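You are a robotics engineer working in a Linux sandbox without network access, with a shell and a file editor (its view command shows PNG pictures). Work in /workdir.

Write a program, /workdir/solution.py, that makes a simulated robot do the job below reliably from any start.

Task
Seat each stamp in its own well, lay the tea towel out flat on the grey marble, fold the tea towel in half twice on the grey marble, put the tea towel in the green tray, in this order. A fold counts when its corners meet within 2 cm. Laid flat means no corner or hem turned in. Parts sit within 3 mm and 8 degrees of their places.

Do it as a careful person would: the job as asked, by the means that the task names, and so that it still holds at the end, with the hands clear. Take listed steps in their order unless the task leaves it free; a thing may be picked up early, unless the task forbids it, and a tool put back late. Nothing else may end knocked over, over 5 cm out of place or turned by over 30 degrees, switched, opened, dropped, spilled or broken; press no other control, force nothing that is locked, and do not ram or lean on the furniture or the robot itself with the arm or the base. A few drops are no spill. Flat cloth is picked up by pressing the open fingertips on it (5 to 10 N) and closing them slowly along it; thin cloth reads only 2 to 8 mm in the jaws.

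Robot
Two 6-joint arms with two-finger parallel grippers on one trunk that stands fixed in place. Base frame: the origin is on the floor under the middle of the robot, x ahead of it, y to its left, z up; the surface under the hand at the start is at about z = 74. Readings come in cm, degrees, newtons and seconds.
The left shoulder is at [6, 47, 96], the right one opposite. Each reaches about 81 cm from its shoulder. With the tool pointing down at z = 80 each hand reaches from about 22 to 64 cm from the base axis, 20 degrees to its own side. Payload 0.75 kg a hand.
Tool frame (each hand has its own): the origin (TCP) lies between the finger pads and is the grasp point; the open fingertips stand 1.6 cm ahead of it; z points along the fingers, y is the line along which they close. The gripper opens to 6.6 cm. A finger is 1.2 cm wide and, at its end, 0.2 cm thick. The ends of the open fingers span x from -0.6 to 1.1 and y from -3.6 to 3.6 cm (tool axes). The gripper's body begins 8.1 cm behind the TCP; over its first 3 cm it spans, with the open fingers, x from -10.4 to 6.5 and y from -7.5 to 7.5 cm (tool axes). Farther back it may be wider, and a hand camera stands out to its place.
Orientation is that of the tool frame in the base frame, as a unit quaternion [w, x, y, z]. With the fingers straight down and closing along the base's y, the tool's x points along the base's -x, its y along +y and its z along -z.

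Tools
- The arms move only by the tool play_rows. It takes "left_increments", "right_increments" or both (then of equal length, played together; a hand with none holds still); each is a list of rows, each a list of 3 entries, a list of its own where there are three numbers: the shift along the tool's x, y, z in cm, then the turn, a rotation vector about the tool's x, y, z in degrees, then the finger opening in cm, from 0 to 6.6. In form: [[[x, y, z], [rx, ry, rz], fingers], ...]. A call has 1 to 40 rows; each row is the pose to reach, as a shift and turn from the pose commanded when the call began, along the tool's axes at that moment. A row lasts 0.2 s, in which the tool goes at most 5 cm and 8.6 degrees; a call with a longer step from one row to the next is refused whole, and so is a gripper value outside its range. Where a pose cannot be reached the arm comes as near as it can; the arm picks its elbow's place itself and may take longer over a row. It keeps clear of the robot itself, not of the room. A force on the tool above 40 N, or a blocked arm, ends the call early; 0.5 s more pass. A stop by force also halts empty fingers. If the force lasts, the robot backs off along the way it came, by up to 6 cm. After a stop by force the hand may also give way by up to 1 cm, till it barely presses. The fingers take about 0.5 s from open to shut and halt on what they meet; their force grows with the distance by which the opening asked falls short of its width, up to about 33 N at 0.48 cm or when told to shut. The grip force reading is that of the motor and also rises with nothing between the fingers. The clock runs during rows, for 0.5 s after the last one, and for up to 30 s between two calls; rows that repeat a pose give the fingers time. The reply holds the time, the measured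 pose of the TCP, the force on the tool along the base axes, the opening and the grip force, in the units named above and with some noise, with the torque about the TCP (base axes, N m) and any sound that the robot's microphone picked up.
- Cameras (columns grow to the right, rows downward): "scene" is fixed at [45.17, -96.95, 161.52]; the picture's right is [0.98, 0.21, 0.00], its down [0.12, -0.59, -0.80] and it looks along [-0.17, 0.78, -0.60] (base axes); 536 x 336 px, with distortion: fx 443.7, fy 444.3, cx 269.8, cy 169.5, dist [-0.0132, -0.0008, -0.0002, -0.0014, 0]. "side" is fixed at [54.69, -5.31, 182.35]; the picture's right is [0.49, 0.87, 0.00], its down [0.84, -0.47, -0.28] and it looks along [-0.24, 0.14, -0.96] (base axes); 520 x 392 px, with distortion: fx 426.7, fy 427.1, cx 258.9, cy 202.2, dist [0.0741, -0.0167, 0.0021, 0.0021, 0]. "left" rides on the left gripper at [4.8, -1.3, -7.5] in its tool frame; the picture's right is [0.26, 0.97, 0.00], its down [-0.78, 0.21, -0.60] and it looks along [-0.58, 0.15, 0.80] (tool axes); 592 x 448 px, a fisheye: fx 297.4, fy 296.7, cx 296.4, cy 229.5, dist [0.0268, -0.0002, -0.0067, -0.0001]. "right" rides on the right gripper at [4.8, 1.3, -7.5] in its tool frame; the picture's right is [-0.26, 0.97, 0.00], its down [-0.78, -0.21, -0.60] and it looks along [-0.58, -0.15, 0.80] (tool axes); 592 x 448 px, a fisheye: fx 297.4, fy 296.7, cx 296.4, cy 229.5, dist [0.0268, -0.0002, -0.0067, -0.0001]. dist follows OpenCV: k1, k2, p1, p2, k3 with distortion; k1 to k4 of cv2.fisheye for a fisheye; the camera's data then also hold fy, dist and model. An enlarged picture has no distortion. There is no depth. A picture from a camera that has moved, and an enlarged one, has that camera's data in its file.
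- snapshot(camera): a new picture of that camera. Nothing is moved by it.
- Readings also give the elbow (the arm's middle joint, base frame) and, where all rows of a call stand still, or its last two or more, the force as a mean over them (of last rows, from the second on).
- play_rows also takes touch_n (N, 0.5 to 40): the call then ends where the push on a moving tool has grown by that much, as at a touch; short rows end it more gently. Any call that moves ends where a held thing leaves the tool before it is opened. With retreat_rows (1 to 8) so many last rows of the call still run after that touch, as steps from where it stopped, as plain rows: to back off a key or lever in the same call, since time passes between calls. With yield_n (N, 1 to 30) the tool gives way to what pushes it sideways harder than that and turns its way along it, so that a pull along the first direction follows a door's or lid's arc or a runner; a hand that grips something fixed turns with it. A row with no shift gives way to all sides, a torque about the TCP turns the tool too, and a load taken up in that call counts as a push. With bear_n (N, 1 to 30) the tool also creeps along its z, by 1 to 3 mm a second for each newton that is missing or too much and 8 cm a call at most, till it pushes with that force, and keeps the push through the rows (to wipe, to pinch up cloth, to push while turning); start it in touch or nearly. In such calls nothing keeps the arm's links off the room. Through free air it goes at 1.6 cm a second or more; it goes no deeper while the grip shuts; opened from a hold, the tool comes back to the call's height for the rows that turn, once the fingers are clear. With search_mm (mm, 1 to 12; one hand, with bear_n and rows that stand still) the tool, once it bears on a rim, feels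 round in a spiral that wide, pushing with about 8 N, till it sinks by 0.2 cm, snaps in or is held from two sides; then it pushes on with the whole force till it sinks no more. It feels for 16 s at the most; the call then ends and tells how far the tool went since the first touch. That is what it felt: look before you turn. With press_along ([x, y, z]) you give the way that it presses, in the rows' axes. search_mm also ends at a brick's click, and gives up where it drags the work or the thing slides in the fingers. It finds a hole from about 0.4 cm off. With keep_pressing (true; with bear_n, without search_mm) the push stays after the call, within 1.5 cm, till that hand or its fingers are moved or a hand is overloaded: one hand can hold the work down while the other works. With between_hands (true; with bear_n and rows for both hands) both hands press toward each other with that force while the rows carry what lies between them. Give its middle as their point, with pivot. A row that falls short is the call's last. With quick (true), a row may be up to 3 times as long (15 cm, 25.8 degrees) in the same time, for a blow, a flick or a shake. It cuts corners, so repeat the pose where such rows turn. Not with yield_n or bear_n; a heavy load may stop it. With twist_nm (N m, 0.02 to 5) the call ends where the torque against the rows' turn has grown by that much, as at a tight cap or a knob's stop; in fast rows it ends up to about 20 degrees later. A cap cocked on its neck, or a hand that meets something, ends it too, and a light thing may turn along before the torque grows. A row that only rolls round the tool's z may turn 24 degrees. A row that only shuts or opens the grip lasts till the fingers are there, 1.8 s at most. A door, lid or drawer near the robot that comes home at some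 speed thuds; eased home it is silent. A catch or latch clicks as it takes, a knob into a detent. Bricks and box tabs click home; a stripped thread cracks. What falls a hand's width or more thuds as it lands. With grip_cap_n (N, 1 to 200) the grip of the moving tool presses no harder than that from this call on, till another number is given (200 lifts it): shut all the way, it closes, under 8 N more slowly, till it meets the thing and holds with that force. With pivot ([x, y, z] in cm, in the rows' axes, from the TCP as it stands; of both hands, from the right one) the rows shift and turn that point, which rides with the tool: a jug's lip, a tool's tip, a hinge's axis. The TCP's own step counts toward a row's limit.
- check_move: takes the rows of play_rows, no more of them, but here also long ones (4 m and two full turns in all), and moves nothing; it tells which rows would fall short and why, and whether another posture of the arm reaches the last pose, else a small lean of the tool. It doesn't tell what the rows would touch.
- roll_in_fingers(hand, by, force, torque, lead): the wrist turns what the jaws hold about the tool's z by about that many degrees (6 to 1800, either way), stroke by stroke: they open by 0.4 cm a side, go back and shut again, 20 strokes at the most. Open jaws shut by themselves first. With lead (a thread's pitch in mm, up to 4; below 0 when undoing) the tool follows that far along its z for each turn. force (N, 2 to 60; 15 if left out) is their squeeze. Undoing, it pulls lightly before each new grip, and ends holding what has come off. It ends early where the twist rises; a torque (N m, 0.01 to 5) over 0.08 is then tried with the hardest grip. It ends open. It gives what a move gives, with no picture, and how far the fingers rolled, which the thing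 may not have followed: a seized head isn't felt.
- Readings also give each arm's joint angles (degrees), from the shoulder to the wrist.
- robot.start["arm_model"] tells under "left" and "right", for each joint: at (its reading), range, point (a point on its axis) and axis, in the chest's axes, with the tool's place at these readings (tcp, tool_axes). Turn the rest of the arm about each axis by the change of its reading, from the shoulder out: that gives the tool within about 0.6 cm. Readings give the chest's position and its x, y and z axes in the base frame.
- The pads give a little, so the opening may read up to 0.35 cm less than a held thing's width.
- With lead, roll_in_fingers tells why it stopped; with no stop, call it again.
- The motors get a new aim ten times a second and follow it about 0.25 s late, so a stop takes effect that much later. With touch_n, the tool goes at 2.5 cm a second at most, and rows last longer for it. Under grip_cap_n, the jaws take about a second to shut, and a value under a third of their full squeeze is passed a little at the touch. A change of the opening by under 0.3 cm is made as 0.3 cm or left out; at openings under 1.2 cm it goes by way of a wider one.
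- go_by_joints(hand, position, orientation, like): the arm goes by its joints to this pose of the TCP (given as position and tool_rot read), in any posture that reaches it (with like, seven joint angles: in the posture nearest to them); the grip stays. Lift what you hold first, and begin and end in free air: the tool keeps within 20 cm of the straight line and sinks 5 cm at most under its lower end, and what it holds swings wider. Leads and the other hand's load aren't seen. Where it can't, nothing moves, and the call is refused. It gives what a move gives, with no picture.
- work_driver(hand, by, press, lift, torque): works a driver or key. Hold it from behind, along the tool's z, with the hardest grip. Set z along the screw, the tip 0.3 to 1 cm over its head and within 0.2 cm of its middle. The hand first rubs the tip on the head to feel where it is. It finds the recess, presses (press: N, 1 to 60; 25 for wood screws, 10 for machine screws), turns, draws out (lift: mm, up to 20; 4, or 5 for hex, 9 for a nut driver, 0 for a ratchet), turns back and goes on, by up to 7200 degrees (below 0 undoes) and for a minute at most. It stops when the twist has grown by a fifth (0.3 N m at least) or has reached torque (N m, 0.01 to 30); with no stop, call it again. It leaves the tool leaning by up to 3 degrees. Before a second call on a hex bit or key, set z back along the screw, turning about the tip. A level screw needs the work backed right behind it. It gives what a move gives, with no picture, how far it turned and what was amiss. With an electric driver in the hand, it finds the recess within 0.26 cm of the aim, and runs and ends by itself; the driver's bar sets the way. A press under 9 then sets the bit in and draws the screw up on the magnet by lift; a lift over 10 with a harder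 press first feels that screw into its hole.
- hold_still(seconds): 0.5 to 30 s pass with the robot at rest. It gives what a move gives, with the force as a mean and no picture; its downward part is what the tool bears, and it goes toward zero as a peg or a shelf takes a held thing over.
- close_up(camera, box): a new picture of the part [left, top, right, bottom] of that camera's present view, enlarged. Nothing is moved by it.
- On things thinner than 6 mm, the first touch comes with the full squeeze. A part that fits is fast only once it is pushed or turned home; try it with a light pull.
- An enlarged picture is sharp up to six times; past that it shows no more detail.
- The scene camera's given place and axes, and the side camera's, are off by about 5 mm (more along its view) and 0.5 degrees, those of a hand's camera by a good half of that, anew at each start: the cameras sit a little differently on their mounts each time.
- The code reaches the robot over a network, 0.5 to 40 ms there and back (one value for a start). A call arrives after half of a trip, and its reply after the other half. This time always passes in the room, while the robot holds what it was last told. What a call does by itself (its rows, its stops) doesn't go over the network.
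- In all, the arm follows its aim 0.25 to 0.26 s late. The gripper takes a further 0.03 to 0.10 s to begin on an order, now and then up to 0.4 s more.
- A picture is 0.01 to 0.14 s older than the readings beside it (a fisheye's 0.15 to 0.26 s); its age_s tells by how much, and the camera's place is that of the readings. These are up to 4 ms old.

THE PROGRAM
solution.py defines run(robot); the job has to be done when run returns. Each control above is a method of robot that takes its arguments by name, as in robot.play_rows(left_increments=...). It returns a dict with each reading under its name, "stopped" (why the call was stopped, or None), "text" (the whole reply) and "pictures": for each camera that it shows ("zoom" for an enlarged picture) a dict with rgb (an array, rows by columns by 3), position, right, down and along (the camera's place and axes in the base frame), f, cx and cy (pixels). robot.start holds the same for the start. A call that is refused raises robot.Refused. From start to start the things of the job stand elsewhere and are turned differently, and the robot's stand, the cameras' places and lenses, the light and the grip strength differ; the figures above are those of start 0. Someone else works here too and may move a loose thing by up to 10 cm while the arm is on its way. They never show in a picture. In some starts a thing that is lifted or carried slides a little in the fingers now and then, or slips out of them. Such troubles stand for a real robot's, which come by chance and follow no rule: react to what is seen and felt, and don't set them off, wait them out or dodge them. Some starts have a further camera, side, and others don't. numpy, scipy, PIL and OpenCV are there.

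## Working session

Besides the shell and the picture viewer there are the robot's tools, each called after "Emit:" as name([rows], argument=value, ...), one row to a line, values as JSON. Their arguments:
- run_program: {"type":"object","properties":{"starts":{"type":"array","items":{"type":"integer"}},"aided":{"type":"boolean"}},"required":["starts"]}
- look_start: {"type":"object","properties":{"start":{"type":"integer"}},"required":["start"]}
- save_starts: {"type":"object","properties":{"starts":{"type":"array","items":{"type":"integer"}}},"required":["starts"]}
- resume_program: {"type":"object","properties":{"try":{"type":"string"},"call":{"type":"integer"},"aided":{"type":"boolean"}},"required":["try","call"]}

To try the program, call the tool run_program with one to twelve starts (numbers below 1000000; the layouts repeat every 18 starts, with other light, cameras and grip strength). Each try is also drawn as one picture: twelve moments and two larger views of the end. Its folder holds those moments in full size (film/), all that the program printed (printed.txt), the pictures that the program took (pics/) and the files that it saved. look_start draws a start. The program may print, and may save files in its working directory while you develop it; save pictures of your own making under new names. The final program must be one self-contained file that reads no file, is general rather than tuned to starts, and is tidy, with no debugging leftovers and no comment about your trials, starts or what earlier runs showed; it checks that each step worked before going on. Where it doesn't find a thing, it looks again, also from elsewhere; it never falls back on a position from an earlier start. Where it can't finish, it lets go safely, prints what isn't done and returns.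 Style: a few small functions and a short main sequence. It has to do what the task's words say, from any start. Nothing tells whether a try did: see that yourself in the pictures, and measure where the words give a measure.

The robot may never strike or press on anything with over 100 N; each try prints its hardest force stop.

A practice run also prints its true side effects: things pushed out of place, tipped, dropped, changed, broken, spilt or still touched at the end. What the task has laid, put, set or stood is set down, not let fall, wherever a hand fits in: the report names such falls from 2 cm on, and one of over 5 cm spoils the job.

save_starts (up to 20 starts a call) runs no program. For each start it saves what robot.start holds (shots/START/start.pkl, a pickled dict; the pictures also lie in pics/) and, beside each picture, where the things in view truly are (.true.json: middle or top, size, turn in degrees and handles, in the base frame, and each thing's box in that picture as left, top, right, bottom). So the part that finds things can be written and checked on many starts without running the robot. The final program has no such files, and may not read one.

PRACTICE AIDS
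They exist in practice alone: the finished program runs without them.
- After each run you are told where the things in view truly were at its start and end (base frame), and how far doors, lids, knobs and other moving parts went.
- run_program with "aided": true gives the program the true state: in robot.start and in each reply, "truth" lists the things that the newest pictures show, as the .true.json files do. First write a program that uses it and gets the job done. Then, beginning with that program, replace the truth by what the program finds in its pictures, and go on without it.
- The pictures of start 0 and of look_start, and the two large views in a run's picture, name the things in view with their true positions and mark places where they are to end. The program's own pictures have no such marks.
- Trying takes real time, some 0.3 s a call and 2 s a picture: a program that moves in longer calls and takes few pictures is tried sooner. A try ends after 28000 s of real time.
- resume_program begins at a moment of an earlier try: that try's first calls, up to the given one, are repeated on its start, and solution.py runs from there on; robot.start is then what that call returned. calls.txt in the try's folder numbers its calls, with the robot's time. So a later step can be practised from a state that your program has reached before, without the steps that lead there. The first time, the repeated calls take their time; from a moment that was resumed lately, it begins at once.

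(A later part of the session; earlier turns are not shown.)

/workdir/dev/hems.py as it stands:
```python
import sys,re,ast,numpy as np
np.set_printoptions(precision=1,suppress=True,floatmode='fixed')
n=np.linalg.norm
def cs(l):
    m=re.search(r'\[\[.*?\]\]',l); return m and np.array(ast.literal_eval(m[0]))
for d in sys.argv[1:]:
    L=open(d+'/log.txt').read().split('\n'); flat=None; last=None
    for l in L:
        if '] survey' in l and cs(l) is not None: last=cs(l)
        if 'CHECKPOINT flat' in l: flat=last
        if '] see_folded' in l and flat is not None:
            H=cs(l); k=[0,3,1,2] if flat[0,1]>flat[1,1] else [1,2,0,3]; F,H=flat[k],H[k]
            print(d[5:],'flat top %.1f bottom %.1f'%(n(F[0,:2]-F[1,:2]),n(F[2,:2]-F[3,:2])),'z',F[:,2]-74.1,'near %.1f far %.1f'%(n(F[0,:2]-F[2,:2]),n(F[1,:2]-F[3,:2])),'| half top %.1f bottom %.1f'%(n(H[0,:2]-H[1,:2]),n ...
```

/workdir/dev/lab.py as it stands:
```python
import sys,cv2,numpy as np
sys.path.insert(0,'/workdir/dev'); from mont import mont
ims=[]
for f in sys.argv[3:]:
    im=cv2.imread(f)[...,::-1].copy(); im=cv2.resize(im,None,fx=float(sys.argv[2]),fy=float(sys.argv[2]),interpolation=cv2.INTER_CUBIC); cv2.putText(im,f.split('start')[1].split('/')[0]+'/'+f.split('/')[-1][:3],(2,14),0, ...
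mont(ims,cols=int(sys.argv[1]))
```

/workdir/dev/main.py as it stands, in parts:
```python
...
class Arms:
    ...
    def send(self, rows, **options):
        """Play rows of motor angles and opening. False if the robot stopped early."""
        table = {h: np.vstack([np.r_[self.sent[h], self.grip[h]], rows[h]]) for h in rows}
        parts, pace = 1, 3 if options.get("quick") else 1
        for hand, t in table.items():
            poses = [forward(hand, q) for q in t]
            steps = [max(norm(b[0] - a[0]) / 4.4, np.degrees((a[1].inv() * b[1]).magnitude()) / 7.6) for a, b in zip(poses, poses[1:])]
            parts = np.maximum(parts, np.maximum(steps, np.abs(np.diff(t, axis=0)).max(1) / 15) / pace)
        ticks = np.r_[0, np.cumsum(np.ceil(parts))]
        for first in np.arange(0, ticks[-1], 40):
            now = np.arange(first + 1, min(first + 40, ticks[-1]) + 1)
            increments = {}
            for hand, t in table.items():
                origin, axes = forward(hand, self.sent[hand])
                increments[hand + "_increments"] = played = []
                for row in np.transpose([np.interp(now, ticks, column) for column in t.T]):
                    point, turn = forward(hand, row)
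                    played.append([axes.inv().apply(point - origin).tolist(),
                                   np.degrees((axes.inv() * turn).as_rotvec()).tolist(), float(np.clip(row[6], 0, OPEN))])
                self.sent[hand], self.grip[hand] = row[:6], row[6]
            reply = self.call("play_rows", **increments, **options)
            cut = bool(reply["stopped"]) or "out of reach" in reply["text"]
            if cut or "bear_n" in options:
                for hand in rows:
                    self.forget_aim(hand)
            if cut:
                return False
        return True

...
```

```bash
cd /workdir; grep -l CREASE runs/080_*/log.txt; python3 -W ignore dev/uv.py runs/080_start*; python3 -W ignore dev/f2geo.py runs/080_start*; python3 -W ignore dev/f2pred.py runs/080_start*; python3 dev/hems.py runs/080_start*; grep -H "note:\|TROUBLE\|anew" runs/080_start*/log.txt | sed 's/runs.080_start//; s/.log.txt://; s/play_rows//; s/hand out of reach, approached as far as the arm can//' | cut -c1-170
```

```text
runs/080_start111/log.txt
runs/080_start112/log.txt
runs/080_start113/log.txt
runs/080_start114/log.txt
runs/080_start115/log.txt
runs/080_start118/log.txt
080/109 f+1 h+1 R  e -0.1 -0.1 s +0.4 +0.8 z 0.2/0.3 0.0/0.3 | F2 d +1.8 -0.3 m +0.1 h -1.5 e' -0.6 -0.1 MAX 2.2/2.2 | tray d +1.0 -0.1 m +0.7 h -1.8 e' -0.9 -0.1 MAX 2.5/2.6
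080/111 f+1 h+1 OS e -2.1 +0.5 s -1.4 -0.4 z 0.9/0.0 0.1/0.1 | F2 d +2.3 -1.4 m +0.6 h -1.1 e' -2.8 +0.6 MAX 3.7/3.7 | tray d +2.2 -0.8 m +1.2 h -1.0 e' -2.6 +0.6 MAX 3.7/3.8
080/112 f+1 h+1 OS e -0.2 +2.0 s -0.1 +2.3 z 0.8/0.7 0.0/1.9 | F2 d +0.9 +2.7 m +0.9 h +0.9 e' -0.4 +2.1 MAX 3.4/3.9 | tray d +0.3 +2.8 m +2.0 h +0.9 e' -0.1 +2.6 MAX 4.1/4.6
080/114 f+1 h+1 OS e +0.2 +0.1 s +0.1 +0.8 z 0.3/0.4 0.0/0.2 | F2 d +0.9 +3.0 m -1.9 h +1.0 e' -0.2 -1.7 MAX 4.3/4.3 | tray d +0.4 +3.3 m -1.4 h +0.9 e' -0.2 -1.3 MAX 3.6/3.7
080/115 f-1 h+1 O  e -1.8 -5.6 s -1.1 -3.1 z 0.5/0.0 1.6/0.1 | F2 d +3.2 -1.8 m -0.8 h -0.5 e' -3.3 -0.8 MAX 4.6/4.6 | tray d +3.4 -1.4 m -0.5 h -0.7 e' -3.1 -0.4 MAX 4.6/4.6
080/117 f+1 h+1 OS e -0.2 -0.1 s -0.0 +0.7 z 0.0/0.1 0.2/0.2 | F2 d +0.7 +0.1 m +1.0 h -0.9 e' -0.3 +0.2 MAX 1.7/1.7 | tray d +0.5 +0.6 m +1.4 h -0.8 e' -0.2 +0.2 MAX 2.2/2.2
080/118 f+1 h+1 OS e -0.6 -0.2 s -0.4 +0.6 z 0.0/0.5 0.0/0.1 | F2 d +0.5 +1.3 m -0.0 h -0.3 e' -0.7 -0.6 MAX 1.4/1.5 | tray d +0.3 +1.4 m +0.3 h -0.4 e' -0.5 -0.4 MAX 1.5/1.5
080/119 f+1 h+1 O  e -0.2 +0.2 s -0.1 +0.5 z 0.5/0.4 0.3/0.4 | F2 d +2.7 +1.2 m -0.8 h +0.2 e' -1.6 -0.6 MAX 3.1/3.2 | tray d +2.3 +1.5 m -0.3 h +0.2 e' -1.6 -0.4 MAX 2.8/2.9
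080/109 R   hems off +0.9 miss -0.6 crest off +0.8 miss -0.9 line -0.3 stripes +0.3 sides -1.5 +0.5 | m +0.1 h -1.6
080/111 O   hems off +0.7 miss +0.9 crest off +0.6 miss -0.8 line -0.3 stripes -1.8 sides +3.6 -0.2 | m +0.6 h -1.1
080/112 O   hems off +0.7 miss +0.9 crest off +1.2 miss -0.8 line +1.4 stripes +0.8 sides +2.4 +2.4 | m +0.9 h +0.9
080/114 O   hems off +0.3 miss +0.7 crest off +0.5 miss -0.7 line +0.4 stripes -0.5 sides +2.8 +1.4 | m -1.9 h +1.0
080/115 O   hems off +0.6 miss +1.0 crest off +1.7 miss -0.5 line +3.3 stripes +1.8 sides +4.9 +5.1 | m -0.8 h -0.5
080/117 O   hems off +0.3 miss +0.9 crest off +0.1 miss -0.7 line -0.6 stripes -1.1 sides +0.5 +0.7 | m +1.0 h -0.9
080/118 O   hems off +0.2 miss +0.9 crest off +0.2 miss -0.6 line +0.1 stripes -0.7 sides +2.1 +0.7 | m -0.0 h -0.3
080/119 O   hems off +0.4 miss +0.9 crest off +0.5 miss -0.7 line +0.3 stripes -0.5 sides +1.4 +2.1 | m -0.9 h +0.2
080/109 R   draw bot [+2.1 +1.9] top [+3.0 +2.8] along [+0.1 -0.1] [-0.2 -0.2] pred m +1.5 h -0.6 | m +0.1 h -1.6 | res -1.3 -1.0
080/111 O   draw bot [+3.1 +3.2] top [+2.4 +2.7] along [+0.7 +0.7] [-1.4 -1.2] pred m +3.0 h -1.1 | m +0.6 h -1.1 | res -2.5 -0.0
080/112 O   draw bot [+4.1 +4.0] top [+3.0 +2.8] along [+1.5 +1.5] [-1.0 -0.9] pred m +2.4 h +0.3 | m +0.9 h +0.9 | res -1.5 +0.5
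080/114 O   draw bot [+3.4 +3.5] top [+1.7 +1.9] along [+0.7 +0.8] [-1.2 -1.2] pred m +0.7 h -0.3 | m -1.9 h +1.0 | res -2.5 +1.3
080/115 O   draw bot [+4.1 +4.0] top [+2.3 +2.4] along [+0.7 +0.8] [-1.0 -0.9] pred m +1.7 h +1.0 | m -0.8 h -0.5 | res -2.5 -1.5
080/117 O   draw bot [+4.0 +4.0] top [+2.5 +2.3] along [+0.8 +0.7] [-0.9 -0.9] pred m +1.2 h -1.5 | m +1.0 h -0.9 | res -0.2 +0.7
080/118 O   draw bot [+3.8 +4.0] top [+2.8 +2.1] along [+0.9 +0.9] [-0.9 -1.1] pred m +1.1 h -0.7 | m -0.0 h -0.3 | res -1.1 +0.4
080/119 O   draw bot [+3.7 +3.5] top [+1.8 +1.8] along [+1.2 +0.9] [-1.2 -1.2] pred m +1.0 h -0.3 | m -0.9 h +0.2 | res -1.9 +0.5
080_start109 flat top 30.5 bottom 30.6 z [0.0 0.0 0.1 0.4] near 43.3 far 44.3 | half top 30.7 bottom 31.1 z [0.3 0.3 0.2 0.0]
080_start111 flat top 27.7 bottom 30.2 z [0.0 0.0 0.0 0.4] near 43.8 far 44.4 | half top 30.3 bottom 31.3 z [0.0 0.1 0.9 0.1]
080_start112 flat top 27.6 bottom 30.5 z [0.0 1.2 0.1 0.9] near 43.2 far 42.2 | half top 29.0 bottom 31.3 z [0.7 1.9 0.8 0.0]
080_start114 flat top 30.9 bottom 30.5 z [0.0 0.0 0.0 0.0] near 42.2 far 44.3 | half top 31.0 bottom 31.7 z [0.4 0.2 0.3 0.0]
080_start115 flat top 31.2 bottom 30.7 z [0.4 0.0 0.0 0.0] near 43.9 far 43.5 | half top 31.1 bottom 29.1 z [0.1 0.0 1.6 0.5]
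080_start117 flat top 30.9 bottom 30.7 z [0.0 0.0 0.0 0.0] near 42.6 far 44.3 | half top 31.0 bottom 31.7 z [0.1 0.2 0.0 0.2]
080_start118 flat top 30.1 bottom 30.1 z [0.4 0.0 1.0 0.0] near 42.7 far 44.2 | half top 30.6 bottom 31.6 z [0.5 0.1 0.0 0.0]
080_start119 flat top 30.8 bottom 30.4 z [0.5 0.0 0.1 0.0] near 42.9 far 44.2 | half top 31.0 bottom 31.6 z [0.4 0.4 0.5 0.3]
108   note: 372.1  ['stopped in row 18 (right hand): the force on the tool passed its limit at 40 N (the readings are from after the stop); the commanded pose is now the 
108TROUBLE the towel could not be laid flat
110   note: 516.5  ['stopped in row 4 (right hand): the held thing left the tool; the commanded pose is now the measured one']
110TROUBLE the towel could not be laid flat
113   note: 308.4  ['stopped in row 3 (left hand): the held thing left the tool; the commanded pose is now the measured one']
113TROUBLE the fingers did not catch the towel
115   note: 355.7  ["right : row 3 (row 3: the arm would meet the robot's body; short by 0.6 cm and 0.0 degrees)"]
116   note: 228.8  ['left : row 2 (row 2: the arm would meet the other arm; short by 1.0 cm and 8.0 degrees)']
116   note: 230.0  ['left : row 1 (row 1: the arm would meet the other arm; short by 0.5 cm and 3.0 degrees)']
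116   note: 230.8  ['right : row 1 (row 1: the arm would meet the other arm; short by 0.7 cm and 4.0 degrees)']
116   note: 231.6  ['right : row 1 (row 1: the arm would meet the other arm; short by 0.9 cm and 4.0 degrees)']
116   note: 232.8  ['right : row 1 (row 1: the arm would meet the other arm; short by 1.8 cm and 7.0 degrees)']
116   note: 235.8  ['left : row 3 (row 3: joint 2 at its end (1 is at the shoulder); short by 0.5 cm and 3.0 degrees)']
116   note: 236.7  ['left : row 1 (row 1: joint 2 at its end (1 is at the shoulder); short by 0.5 cm and 2.0 degrees)']
116   note: 237.4  ['left : row 1 (row 1: joint 2 at its end (1 is at the shoulder); short by 0.1 cm and 1.0 degrees)']
116   note: 240.1  ['right : row 2 (row 2: the arm would meet the other arm; short by 1.3 cm and 1.0 degrees)']
116TROUBLE the fingers did not catch the towel
117   note: 565.5  ["right : row 3 (row 3: the arm would meet the robot's body; short by 0.8 cm and 0.0 degrees)"]
118   note: 301.2  ["right : row 3 (row 3: the arm would meet the robot's body; short by 0.4 cm and 0.0 degrees)"]
```

```bash
cd /workdir; python3 dev/lab.py 6 1.1 $(for s in 109 111 112 114 115 117 118 119; do ls runs/080_start$s/dbg/*survey.jpg | tail -1;  ls runs/080_start$s/dbg/*see_folded.jpg | tail -2; done)
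```

```text
(no output)
```

View /tmp/a.png

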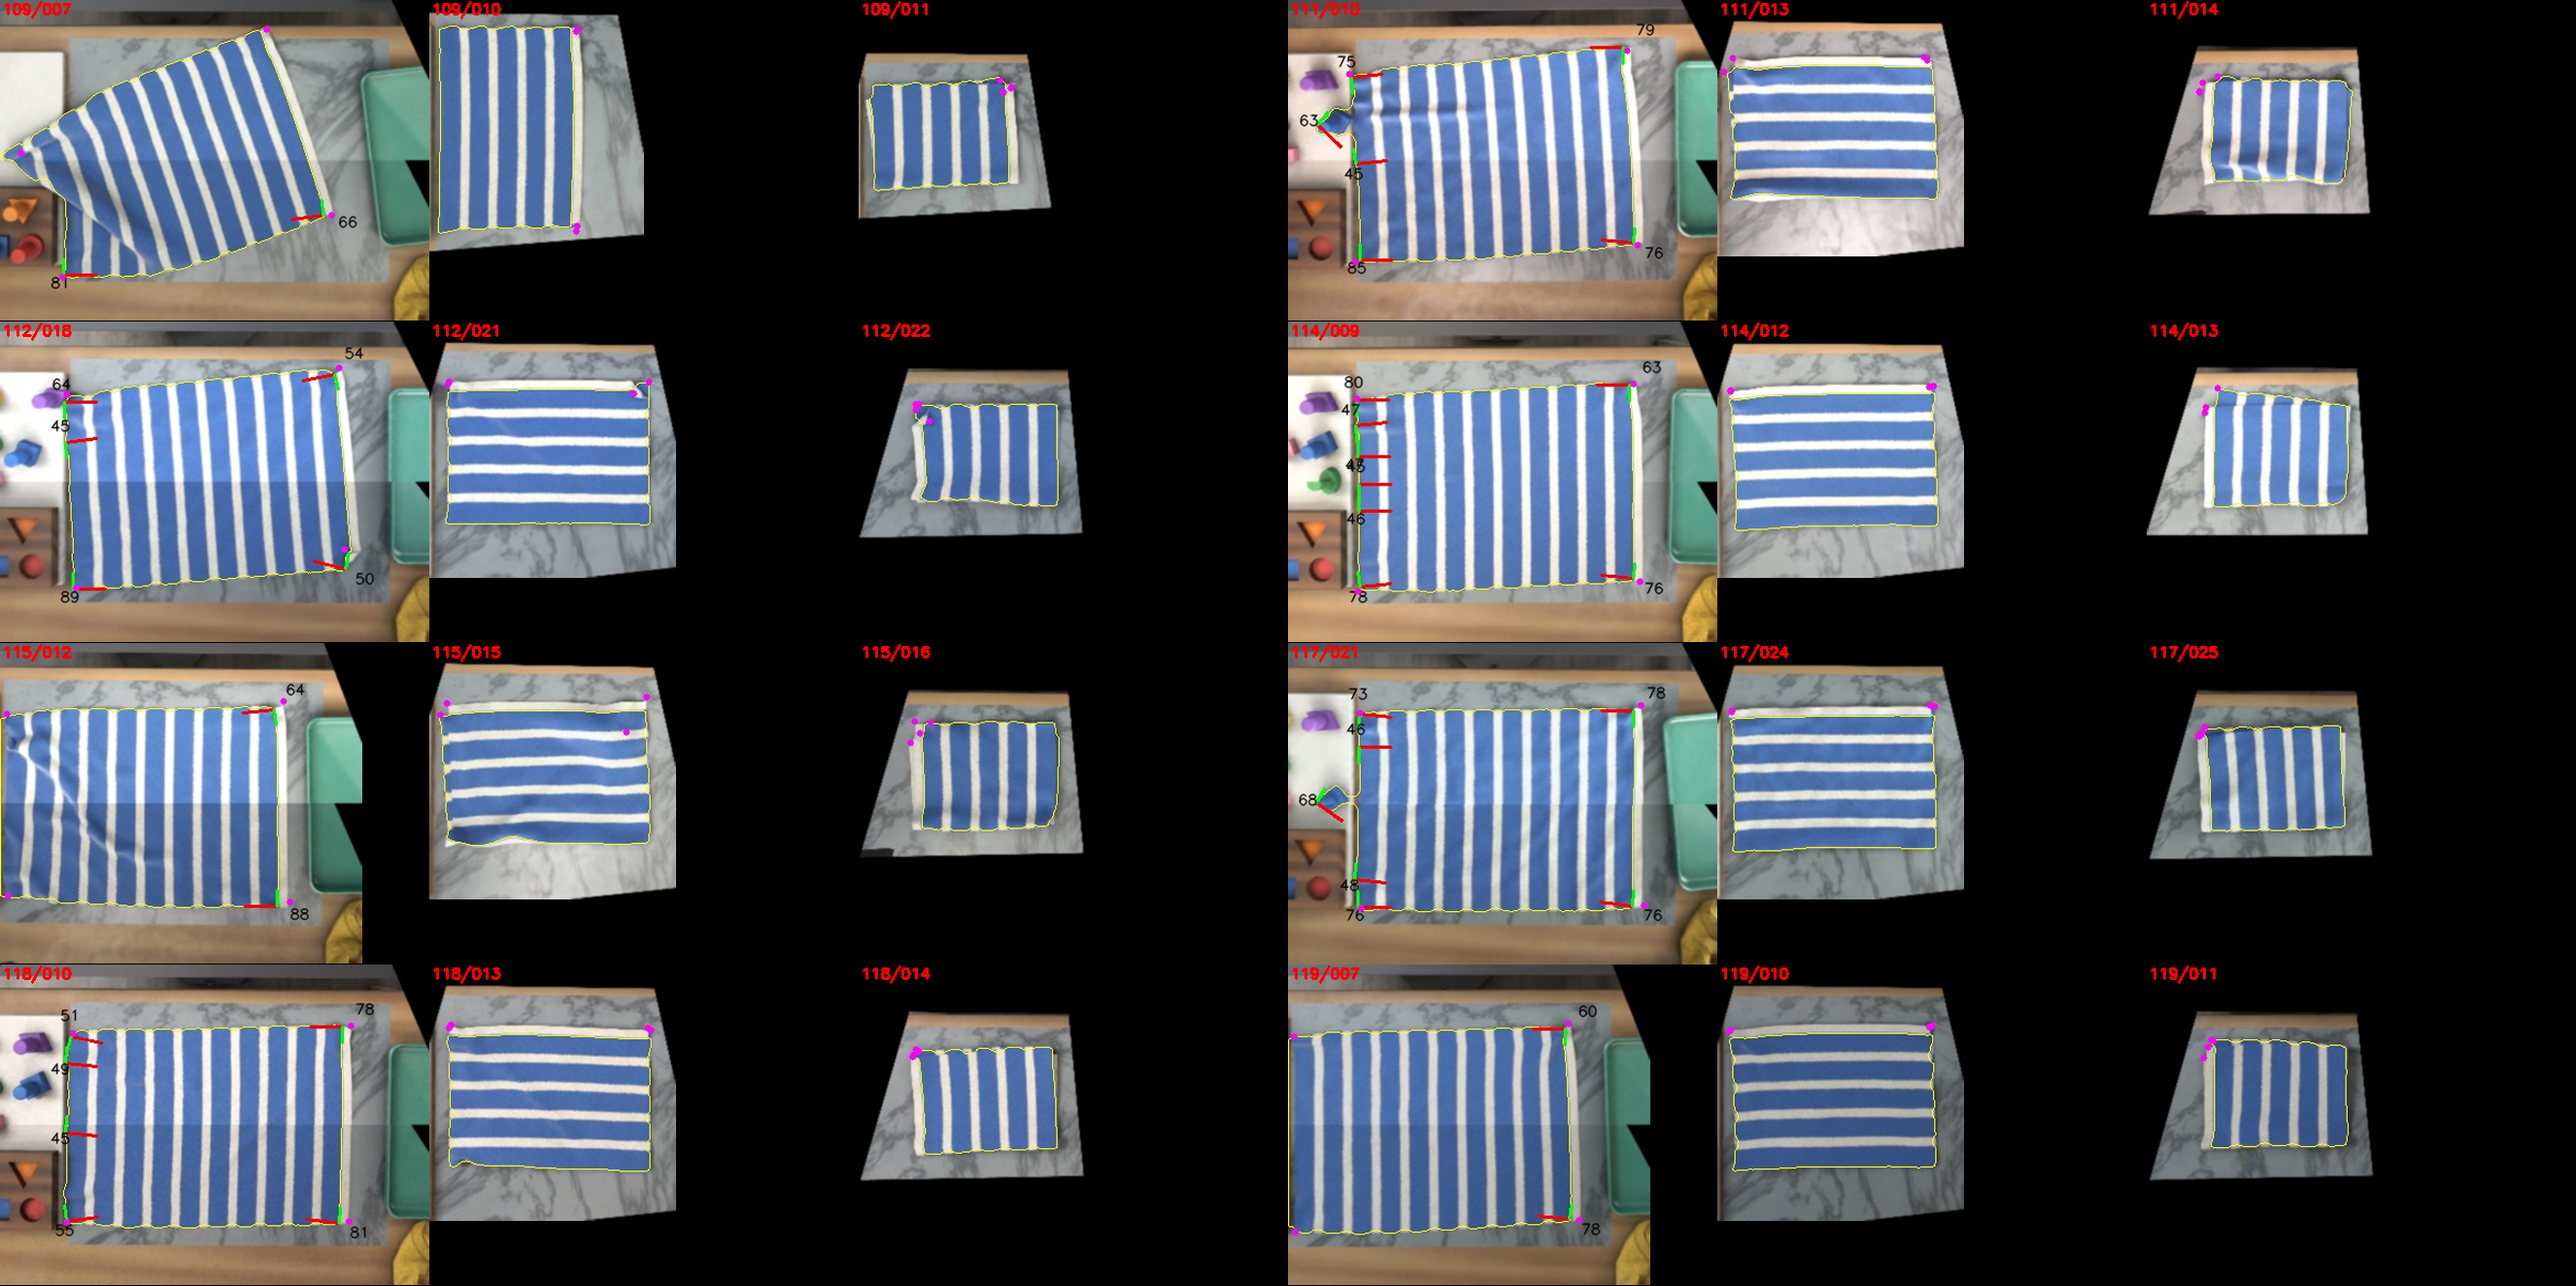

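```bash
cd /workdir; for s in 114 119 117 118 109; do echo == $s; sed -n '/CHECKPOINT half/,/CHECKPOINT packet/p' runs/080_start$s/log.txt | sed 's/MAX.*//; s/nearest c. [0-9.]*//' | cut -c1-230 | grep -v CHECK; done; for s in 113 116; do echo == $s; tail -9 runs/080_start$s/log.txt | grep -v note | sed 's/MAX.*//' | cut -c1-200; done; tail -32 runs/080_start114/calls.txt | head -22 | cut -c1-200
```

```text
== 114
     hover left [ 0.14 -0.22  0.73] roll -0.4 right [-0.1  -0.12  0.59] roll 0.2     hover [[27.8,-8.5,74.5],[27.6,-8.4,74.4],[27.0,23.3,74.1],[27.1,22.5,74.3]] 75.4 
     pressed left [ 0.45 -0.53  0.1 ] roll -0.2 right [0.47 0.63 0.26] roll 0.1     pressed [[27.4,-7.8,74.4],[27.2,-7.6,74.3],[27.5,23.5,74.1],[27.6,22.7,74.3]] 75.3 
[362s/1162] pinch left spot [47.1  8.1] miss [ 0.5 -0.7  0.1] lean 1 w 6.4 gap 0.7 roll -0.16  
[361s/0] pinch right spot [28.8  7.6] miss [0.7 0.7 0.3] lean 19 w 6.4 gap 0.42 roll 0.11  [[27.3,-4.8,74.4],[27.1,-4.7,74.2],[28.1,21.5,74.1],[28.2,20.9,74.3]]
[363s/1174] lift True [0.35, 0.38] [[27.3,-5.1,74.4],[27.0,-4.9,74.2],[28.1,21.4,74.1],[28.2,20.8,74.3]] 0.42 top 77.5
[378s/1279] let_go left right [[26.3,1.5,74.4],[25.4,1.7,74.1],[22.5,3.5,74.1],[25.5,1.8,74.9]] 0.27 top 76.0
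[384s/1287] see_folded sides [21.62 18.06 19.63 15.6 ] misfit 2.27 [[26.3,1.5,74.4],[25.4,1.7,74.1],[22.5,3.5,74.1],[25.5,1.8,74.9]] 0.27 top 76.0 
== 119
     hover left [-0.06 -0.11  0.73] roll -0.3 right [-0.08 -0.01  0.74] roll 0.1     hover [[27.2,-8.8,74.6],[27.4,-8.9,74.6],[26.5,22.7,74.4],[26.7,22.2,74.5]] 75.4 
     pressed left [ 0.35 -0.55  0.28] roll 0.1 right [0.64 0.75 0.44] roll -0.0     pressed [[26.8,-7.9,74.5],[26.9,-8.0,74.5],[27.3,23.0,74.4],[27.5,22.5,74.5]] 75.3 
[283s/974] pinch left spot [46.6  7.7] miss [ 0.3 -0.7  0.3] lean 1 w 6.4 gap 0.36 roll -0.04  
[283s/0] pinch right spot [28.3  7.2] miss [0.8 0.9 0.4] lean 19 w 6.4 gap 0.38 roll 0.28  [[26.2,-4.6,74.5],[26.6,-4.9,74.7],[27.6,20.9,74.4],[27.9,20.5,74.5]]
[284s/982] lift True [0.32, 0.37] [[26.2,-5.1,74.4],[26.7,-5.4,74.7],[27.6,20.9,74.4],[27.8,20.4,74.5]] 0.41 top 77.2
[299s/1087] let_go left right [[26.6,1.0,74.7],[23.9,2.6,74.1],[23.8,2.3,74.6],[25.0,1.7,74.6]] 0.26 top 76.9
[305s/1097] see_folded sides [20.84 16.67 20.41 15.55] misfit 1.23 [[26.6,1.0,74.7],[23.9,2.6,74.1],[23.8,2.3,74.6],[25.0,1.7,74.6]] 0.26 top 76.9 
== 117
     hover left [ 0.06 -0.05  0.9 ] roll -0.2 right [ 0.01 -0.02  0.85] roll 0.0     hover [[27.8,-8.8,74.2],[28.0,-8.8,74.1],[27.1,22.9,74.3],[27.0,22.2,74.3]] 75.4 
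     pressed left [ 0.19 -0.43  0.08] roll -0.2 right [0.64 0.76 0.32] roll 0.0     pressed [[27.3,-7.8,74.1],[27.5,-7.9,74.1],[27.8,23.3,74.3],[27.7,22.6,74.3]] 75.3 
[623s/2270] pinch left spot [47.6  7.5] miss [ 0.1 -0.7  0.2] lean 2 w 6.4 gap 0.7 roll -0.31  
[623s/0] pinch right spot [29.2  7.2] miss [0.8 0.9 0.3] lean 19 w 6.4 gap 0.4 roll 0.27  [[26.7,-4.5,74.1],[27.0,-4.6,74.1],[27.8,20.8,74.4],[27.7,20.0,74.3]]
[624s/2275] lift True [0.3, 0.4] [[27.3,-4.8,74.1],[27.6,-4.8,74.1],[27.8,20.6,74.4],[27.7,19.7,74.3]] 0.41 top 77.3
[639s/2355] let_go left right [[26.2,0.8,74.3],[25.5,1.1,74.4],[26.8,0.0,74.6],[26.9,0.2,74.8]] 0.26 top 76.3
[646s/2364] see_folded sides [20.74 15.85 20.83 15.81] misfit 0.97 [[26.2,0.8,74.3],[25.5,1.1,74.4],[26.8,0.0,74.6],[26.9,0.2,74.8]] 0.26 top 76.3 
== 118
     hover left [ 0.01 -0.13  0.74] roll -0.1 right [-0.06 -0.05  0.72] roll 0.1     hover [[26.8,-7.4,74.6],[27.4,-7.8,74.1],[27.6,23.8,74.1],[27.4,23.2,74.2]] 76.3 
     pressed left [ 0.2  -0.45  0.06] roll -0.2 right [0.77 0.76 0.41] roll -0.1     pressed [[26.5,-6.4,74.5],[27.1,-6.9,74.1],[28.2,24.1,74.1],[28.0,23.5,74.2]] 76.2 
[362s/1235] pinch left spot [47.4  7.9] miss [ 0.3 -0.6  0.1] lean 2 w 6.4 gap 0.32 roll -0.23  
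[361s/0] pinch right spot [29.   8.1] miss [1.  0.9 0.4] lean 19 w 6.4 gap 0.46 roll 0.11  [[26.3,-3.3,74.6],[26.9,-3.6,74.1],[28.6,22.1,74.1],[28.2,20.8,74.2]]
[363s/1243] lift True [0.32, 0.43] [[26.3,-3.6,74.5],[26.9,-3.8,74.1],[28.5,21.7,74.1],[28.0,20.4,74.2]] 0.41 top 77.5
[378s/1341] let_go left right [[26.6,0.8,74.2],[26.1,1.5,75.0],[25.7,1.1,75.4],[27.0,0.5,75.2]] 0.26 top 76.3
[384s/1349] see_folded sides [20.53 15.8  20.67 15.52] misfit 1.13 [[26.6,0.8,74.2],[26.1,1.5,75.0],[25.7,1.1,75.4],[27.0,0.5,75.2]] 0.26 top 76.3 
== 109
     hover left [ 0.2  -0.17  0.83] roll -0.4 right [0.02 0.   0.73] roll -0.5     hover [[24.3,22.5,74.4],[24.7,22.4,74.3],[55.8,22.4,74.1],[55.0,22.5,74.4]] 75.3 
     pressed left [ 0.51 -0.66  0.18] roll -0.1 right [0.63 1.05 0.3 ] roll -0.3     pressed [[24.7,22.4,74.5],[25.1,22.3,74.3],[55.9,22.5,74.1],[55.1,22.6,74.3]] 75.3 
[621s/1489] pinch left spot [39.1 21.3] miss [ 0.6 -0.9  0.2] lean 1 w 6.4 gap 0.42 roll 0.1  
[620s/0] pinch right spot [39.2  2.9] miss [0.9 1.2 0.3] lean 20 w 6.4 gap 0.34 roll -0.21  [[27.3,22.4,74.4],[27.5,22.2,74.3],[53.9,22.4,74.1],[52.9,22.6,74.4]]
[622s/1494] lift True [0.42, 0.34] [[27.3,22.4,74.4],[27.5,22.3,74.3],[53.9,22.3,74.1],[52.9,22.5,74.4]] 0.42 top 77.5
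[635s/1557] let_go left right [[25.2,23.4,74.6],[25.5,23.3,74.5],[24.3,21.5,74.5],[26.1,22.1,74.1]] 0.27 top 75.9
[642s/1565] see_folded sides [20.94 15.98 20.91 15.88] misfit 0.84 [[25.2,23.4,74.6],[25.5,23.3,74.5],[24.3,21.5,74.5],[26.1,22.1,74.1]] 0.27 top 75.9 
== 113
[266s/893] slide right [27.87  6.16] [ 0.3 -1.2] [[25.0,33.8,74.2],[29.7,-9.4,74.1],[56.8,-10.1,74.3],[55.7,34.0,74.1]] 0.97 top 76.1
[276s/908] survey sides [51.68 29.14 45.58 32.08] misfit 8.87 13.06 hem 1 [[25.0,33.8,74.2],[29.7,-9.4,74.1],[56.8,-10.1,74.3],[55.7,34.0,74.1]] 0.97 top 76.1
     hover left [0.02 0.03 0.73] roll -0.3 right [-0.04  0.    0.64] roll -0.2     hover [[25.0,33.8,74.2],[29.7,-9.4,74.1],[56.8,-10.1,74.3],[55.7,34.0,74.1]] 76.1 
     pressed left [ 0.43 -0.33  0.31] roll -0.1 right [0.51 0.78 0.44] roll 0.1     pressed [[25.4,33.8,74.3],[27.1,-9.0,74.1],[56.7,-10.2,74.3],[55.9,33.9,74.1]] 75.5 
[307s/977] pinch left spot [54.3 13.1] miss [ 0.5 -0.6  0.3] lean 5 w 3.4 gap 0.17 roll -0.02 nearest c3 19.6 
[306s/0] pinch right spot [27.6 12.3] miss [0.6 0.9 0.4] lean 23 w 3.4 gap 0.26 roll 0.11 nearest c0 20.0 [[27.0,33.2,74.3],[25.5,-7.4,74.2],[56.3,-8.7,74.3],[57.6,31.9,74.1]]
[308s/983] lift False [0.02, 0.26] [[26.1,32.7,74.2],[25.5,-7.4,74.2],[56.3,-8.9,74.3],[57.1,32.2,74.1]] 0.91 top 75.8
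TROUBLE the fingers did not catch the towel
== 116
     pressed     pressed [[25.8,24.3,74.1],[26.9,-19.2,74.1],[58.1,-19.1,74.4],[55.9,25.1,74.1]] 75.2 
[239s/793] pinch left spot [53.1  3.4] miss [1.3 1.3 3.5] lean 19 w 3.4 gap 0.0 roll -0.8 nearest c3 20.8 
[239s/0] pinch right spot [29.   2.4] miss [0.1 1.2 8.5] lean 1 w 3.4 gap 0.0 roll -0.07 nearest c0 22.5 [[25.8,24.3,74.1],[26.9,-19.2,74.1],[58.1,-19.1,74.4],[55.9,25.1,74.1]]
[240s/794] lift False [0.0, 0.0] [[25.8,24.3,74.1],[26.9,-19.2,74.1],[58.1,-19.1,74.4],[55.9,25.1,74.1]] 0.98 top 75.2
TROUBLE the fingers did not catch the towel
219 351.0 s play_rows
220 352.7 s play_rows
221 353.6 s play_rows
222 354.6 s play_rows
223 361.7 s play_rows
224 363.1 s play_rows
225 365.7 s play_rows
226 369.0 s play_rows
227 374.8 s play_rows
228 376.5 s play_rows
229 377.8 s play_rows
230 380.2 s go_by_joints
231 381.1 s play_rows
232 383.4 s go_by_joints
233 384.4 s hold_still
234 384.4 s close_up
235 385.5 s hold_still
236 386.4 s play_rows
237 389.1 s go_by_joints
238 390.1 s hold_still
239 390.1 s close_up
240 392.3 s go_by_joints
```

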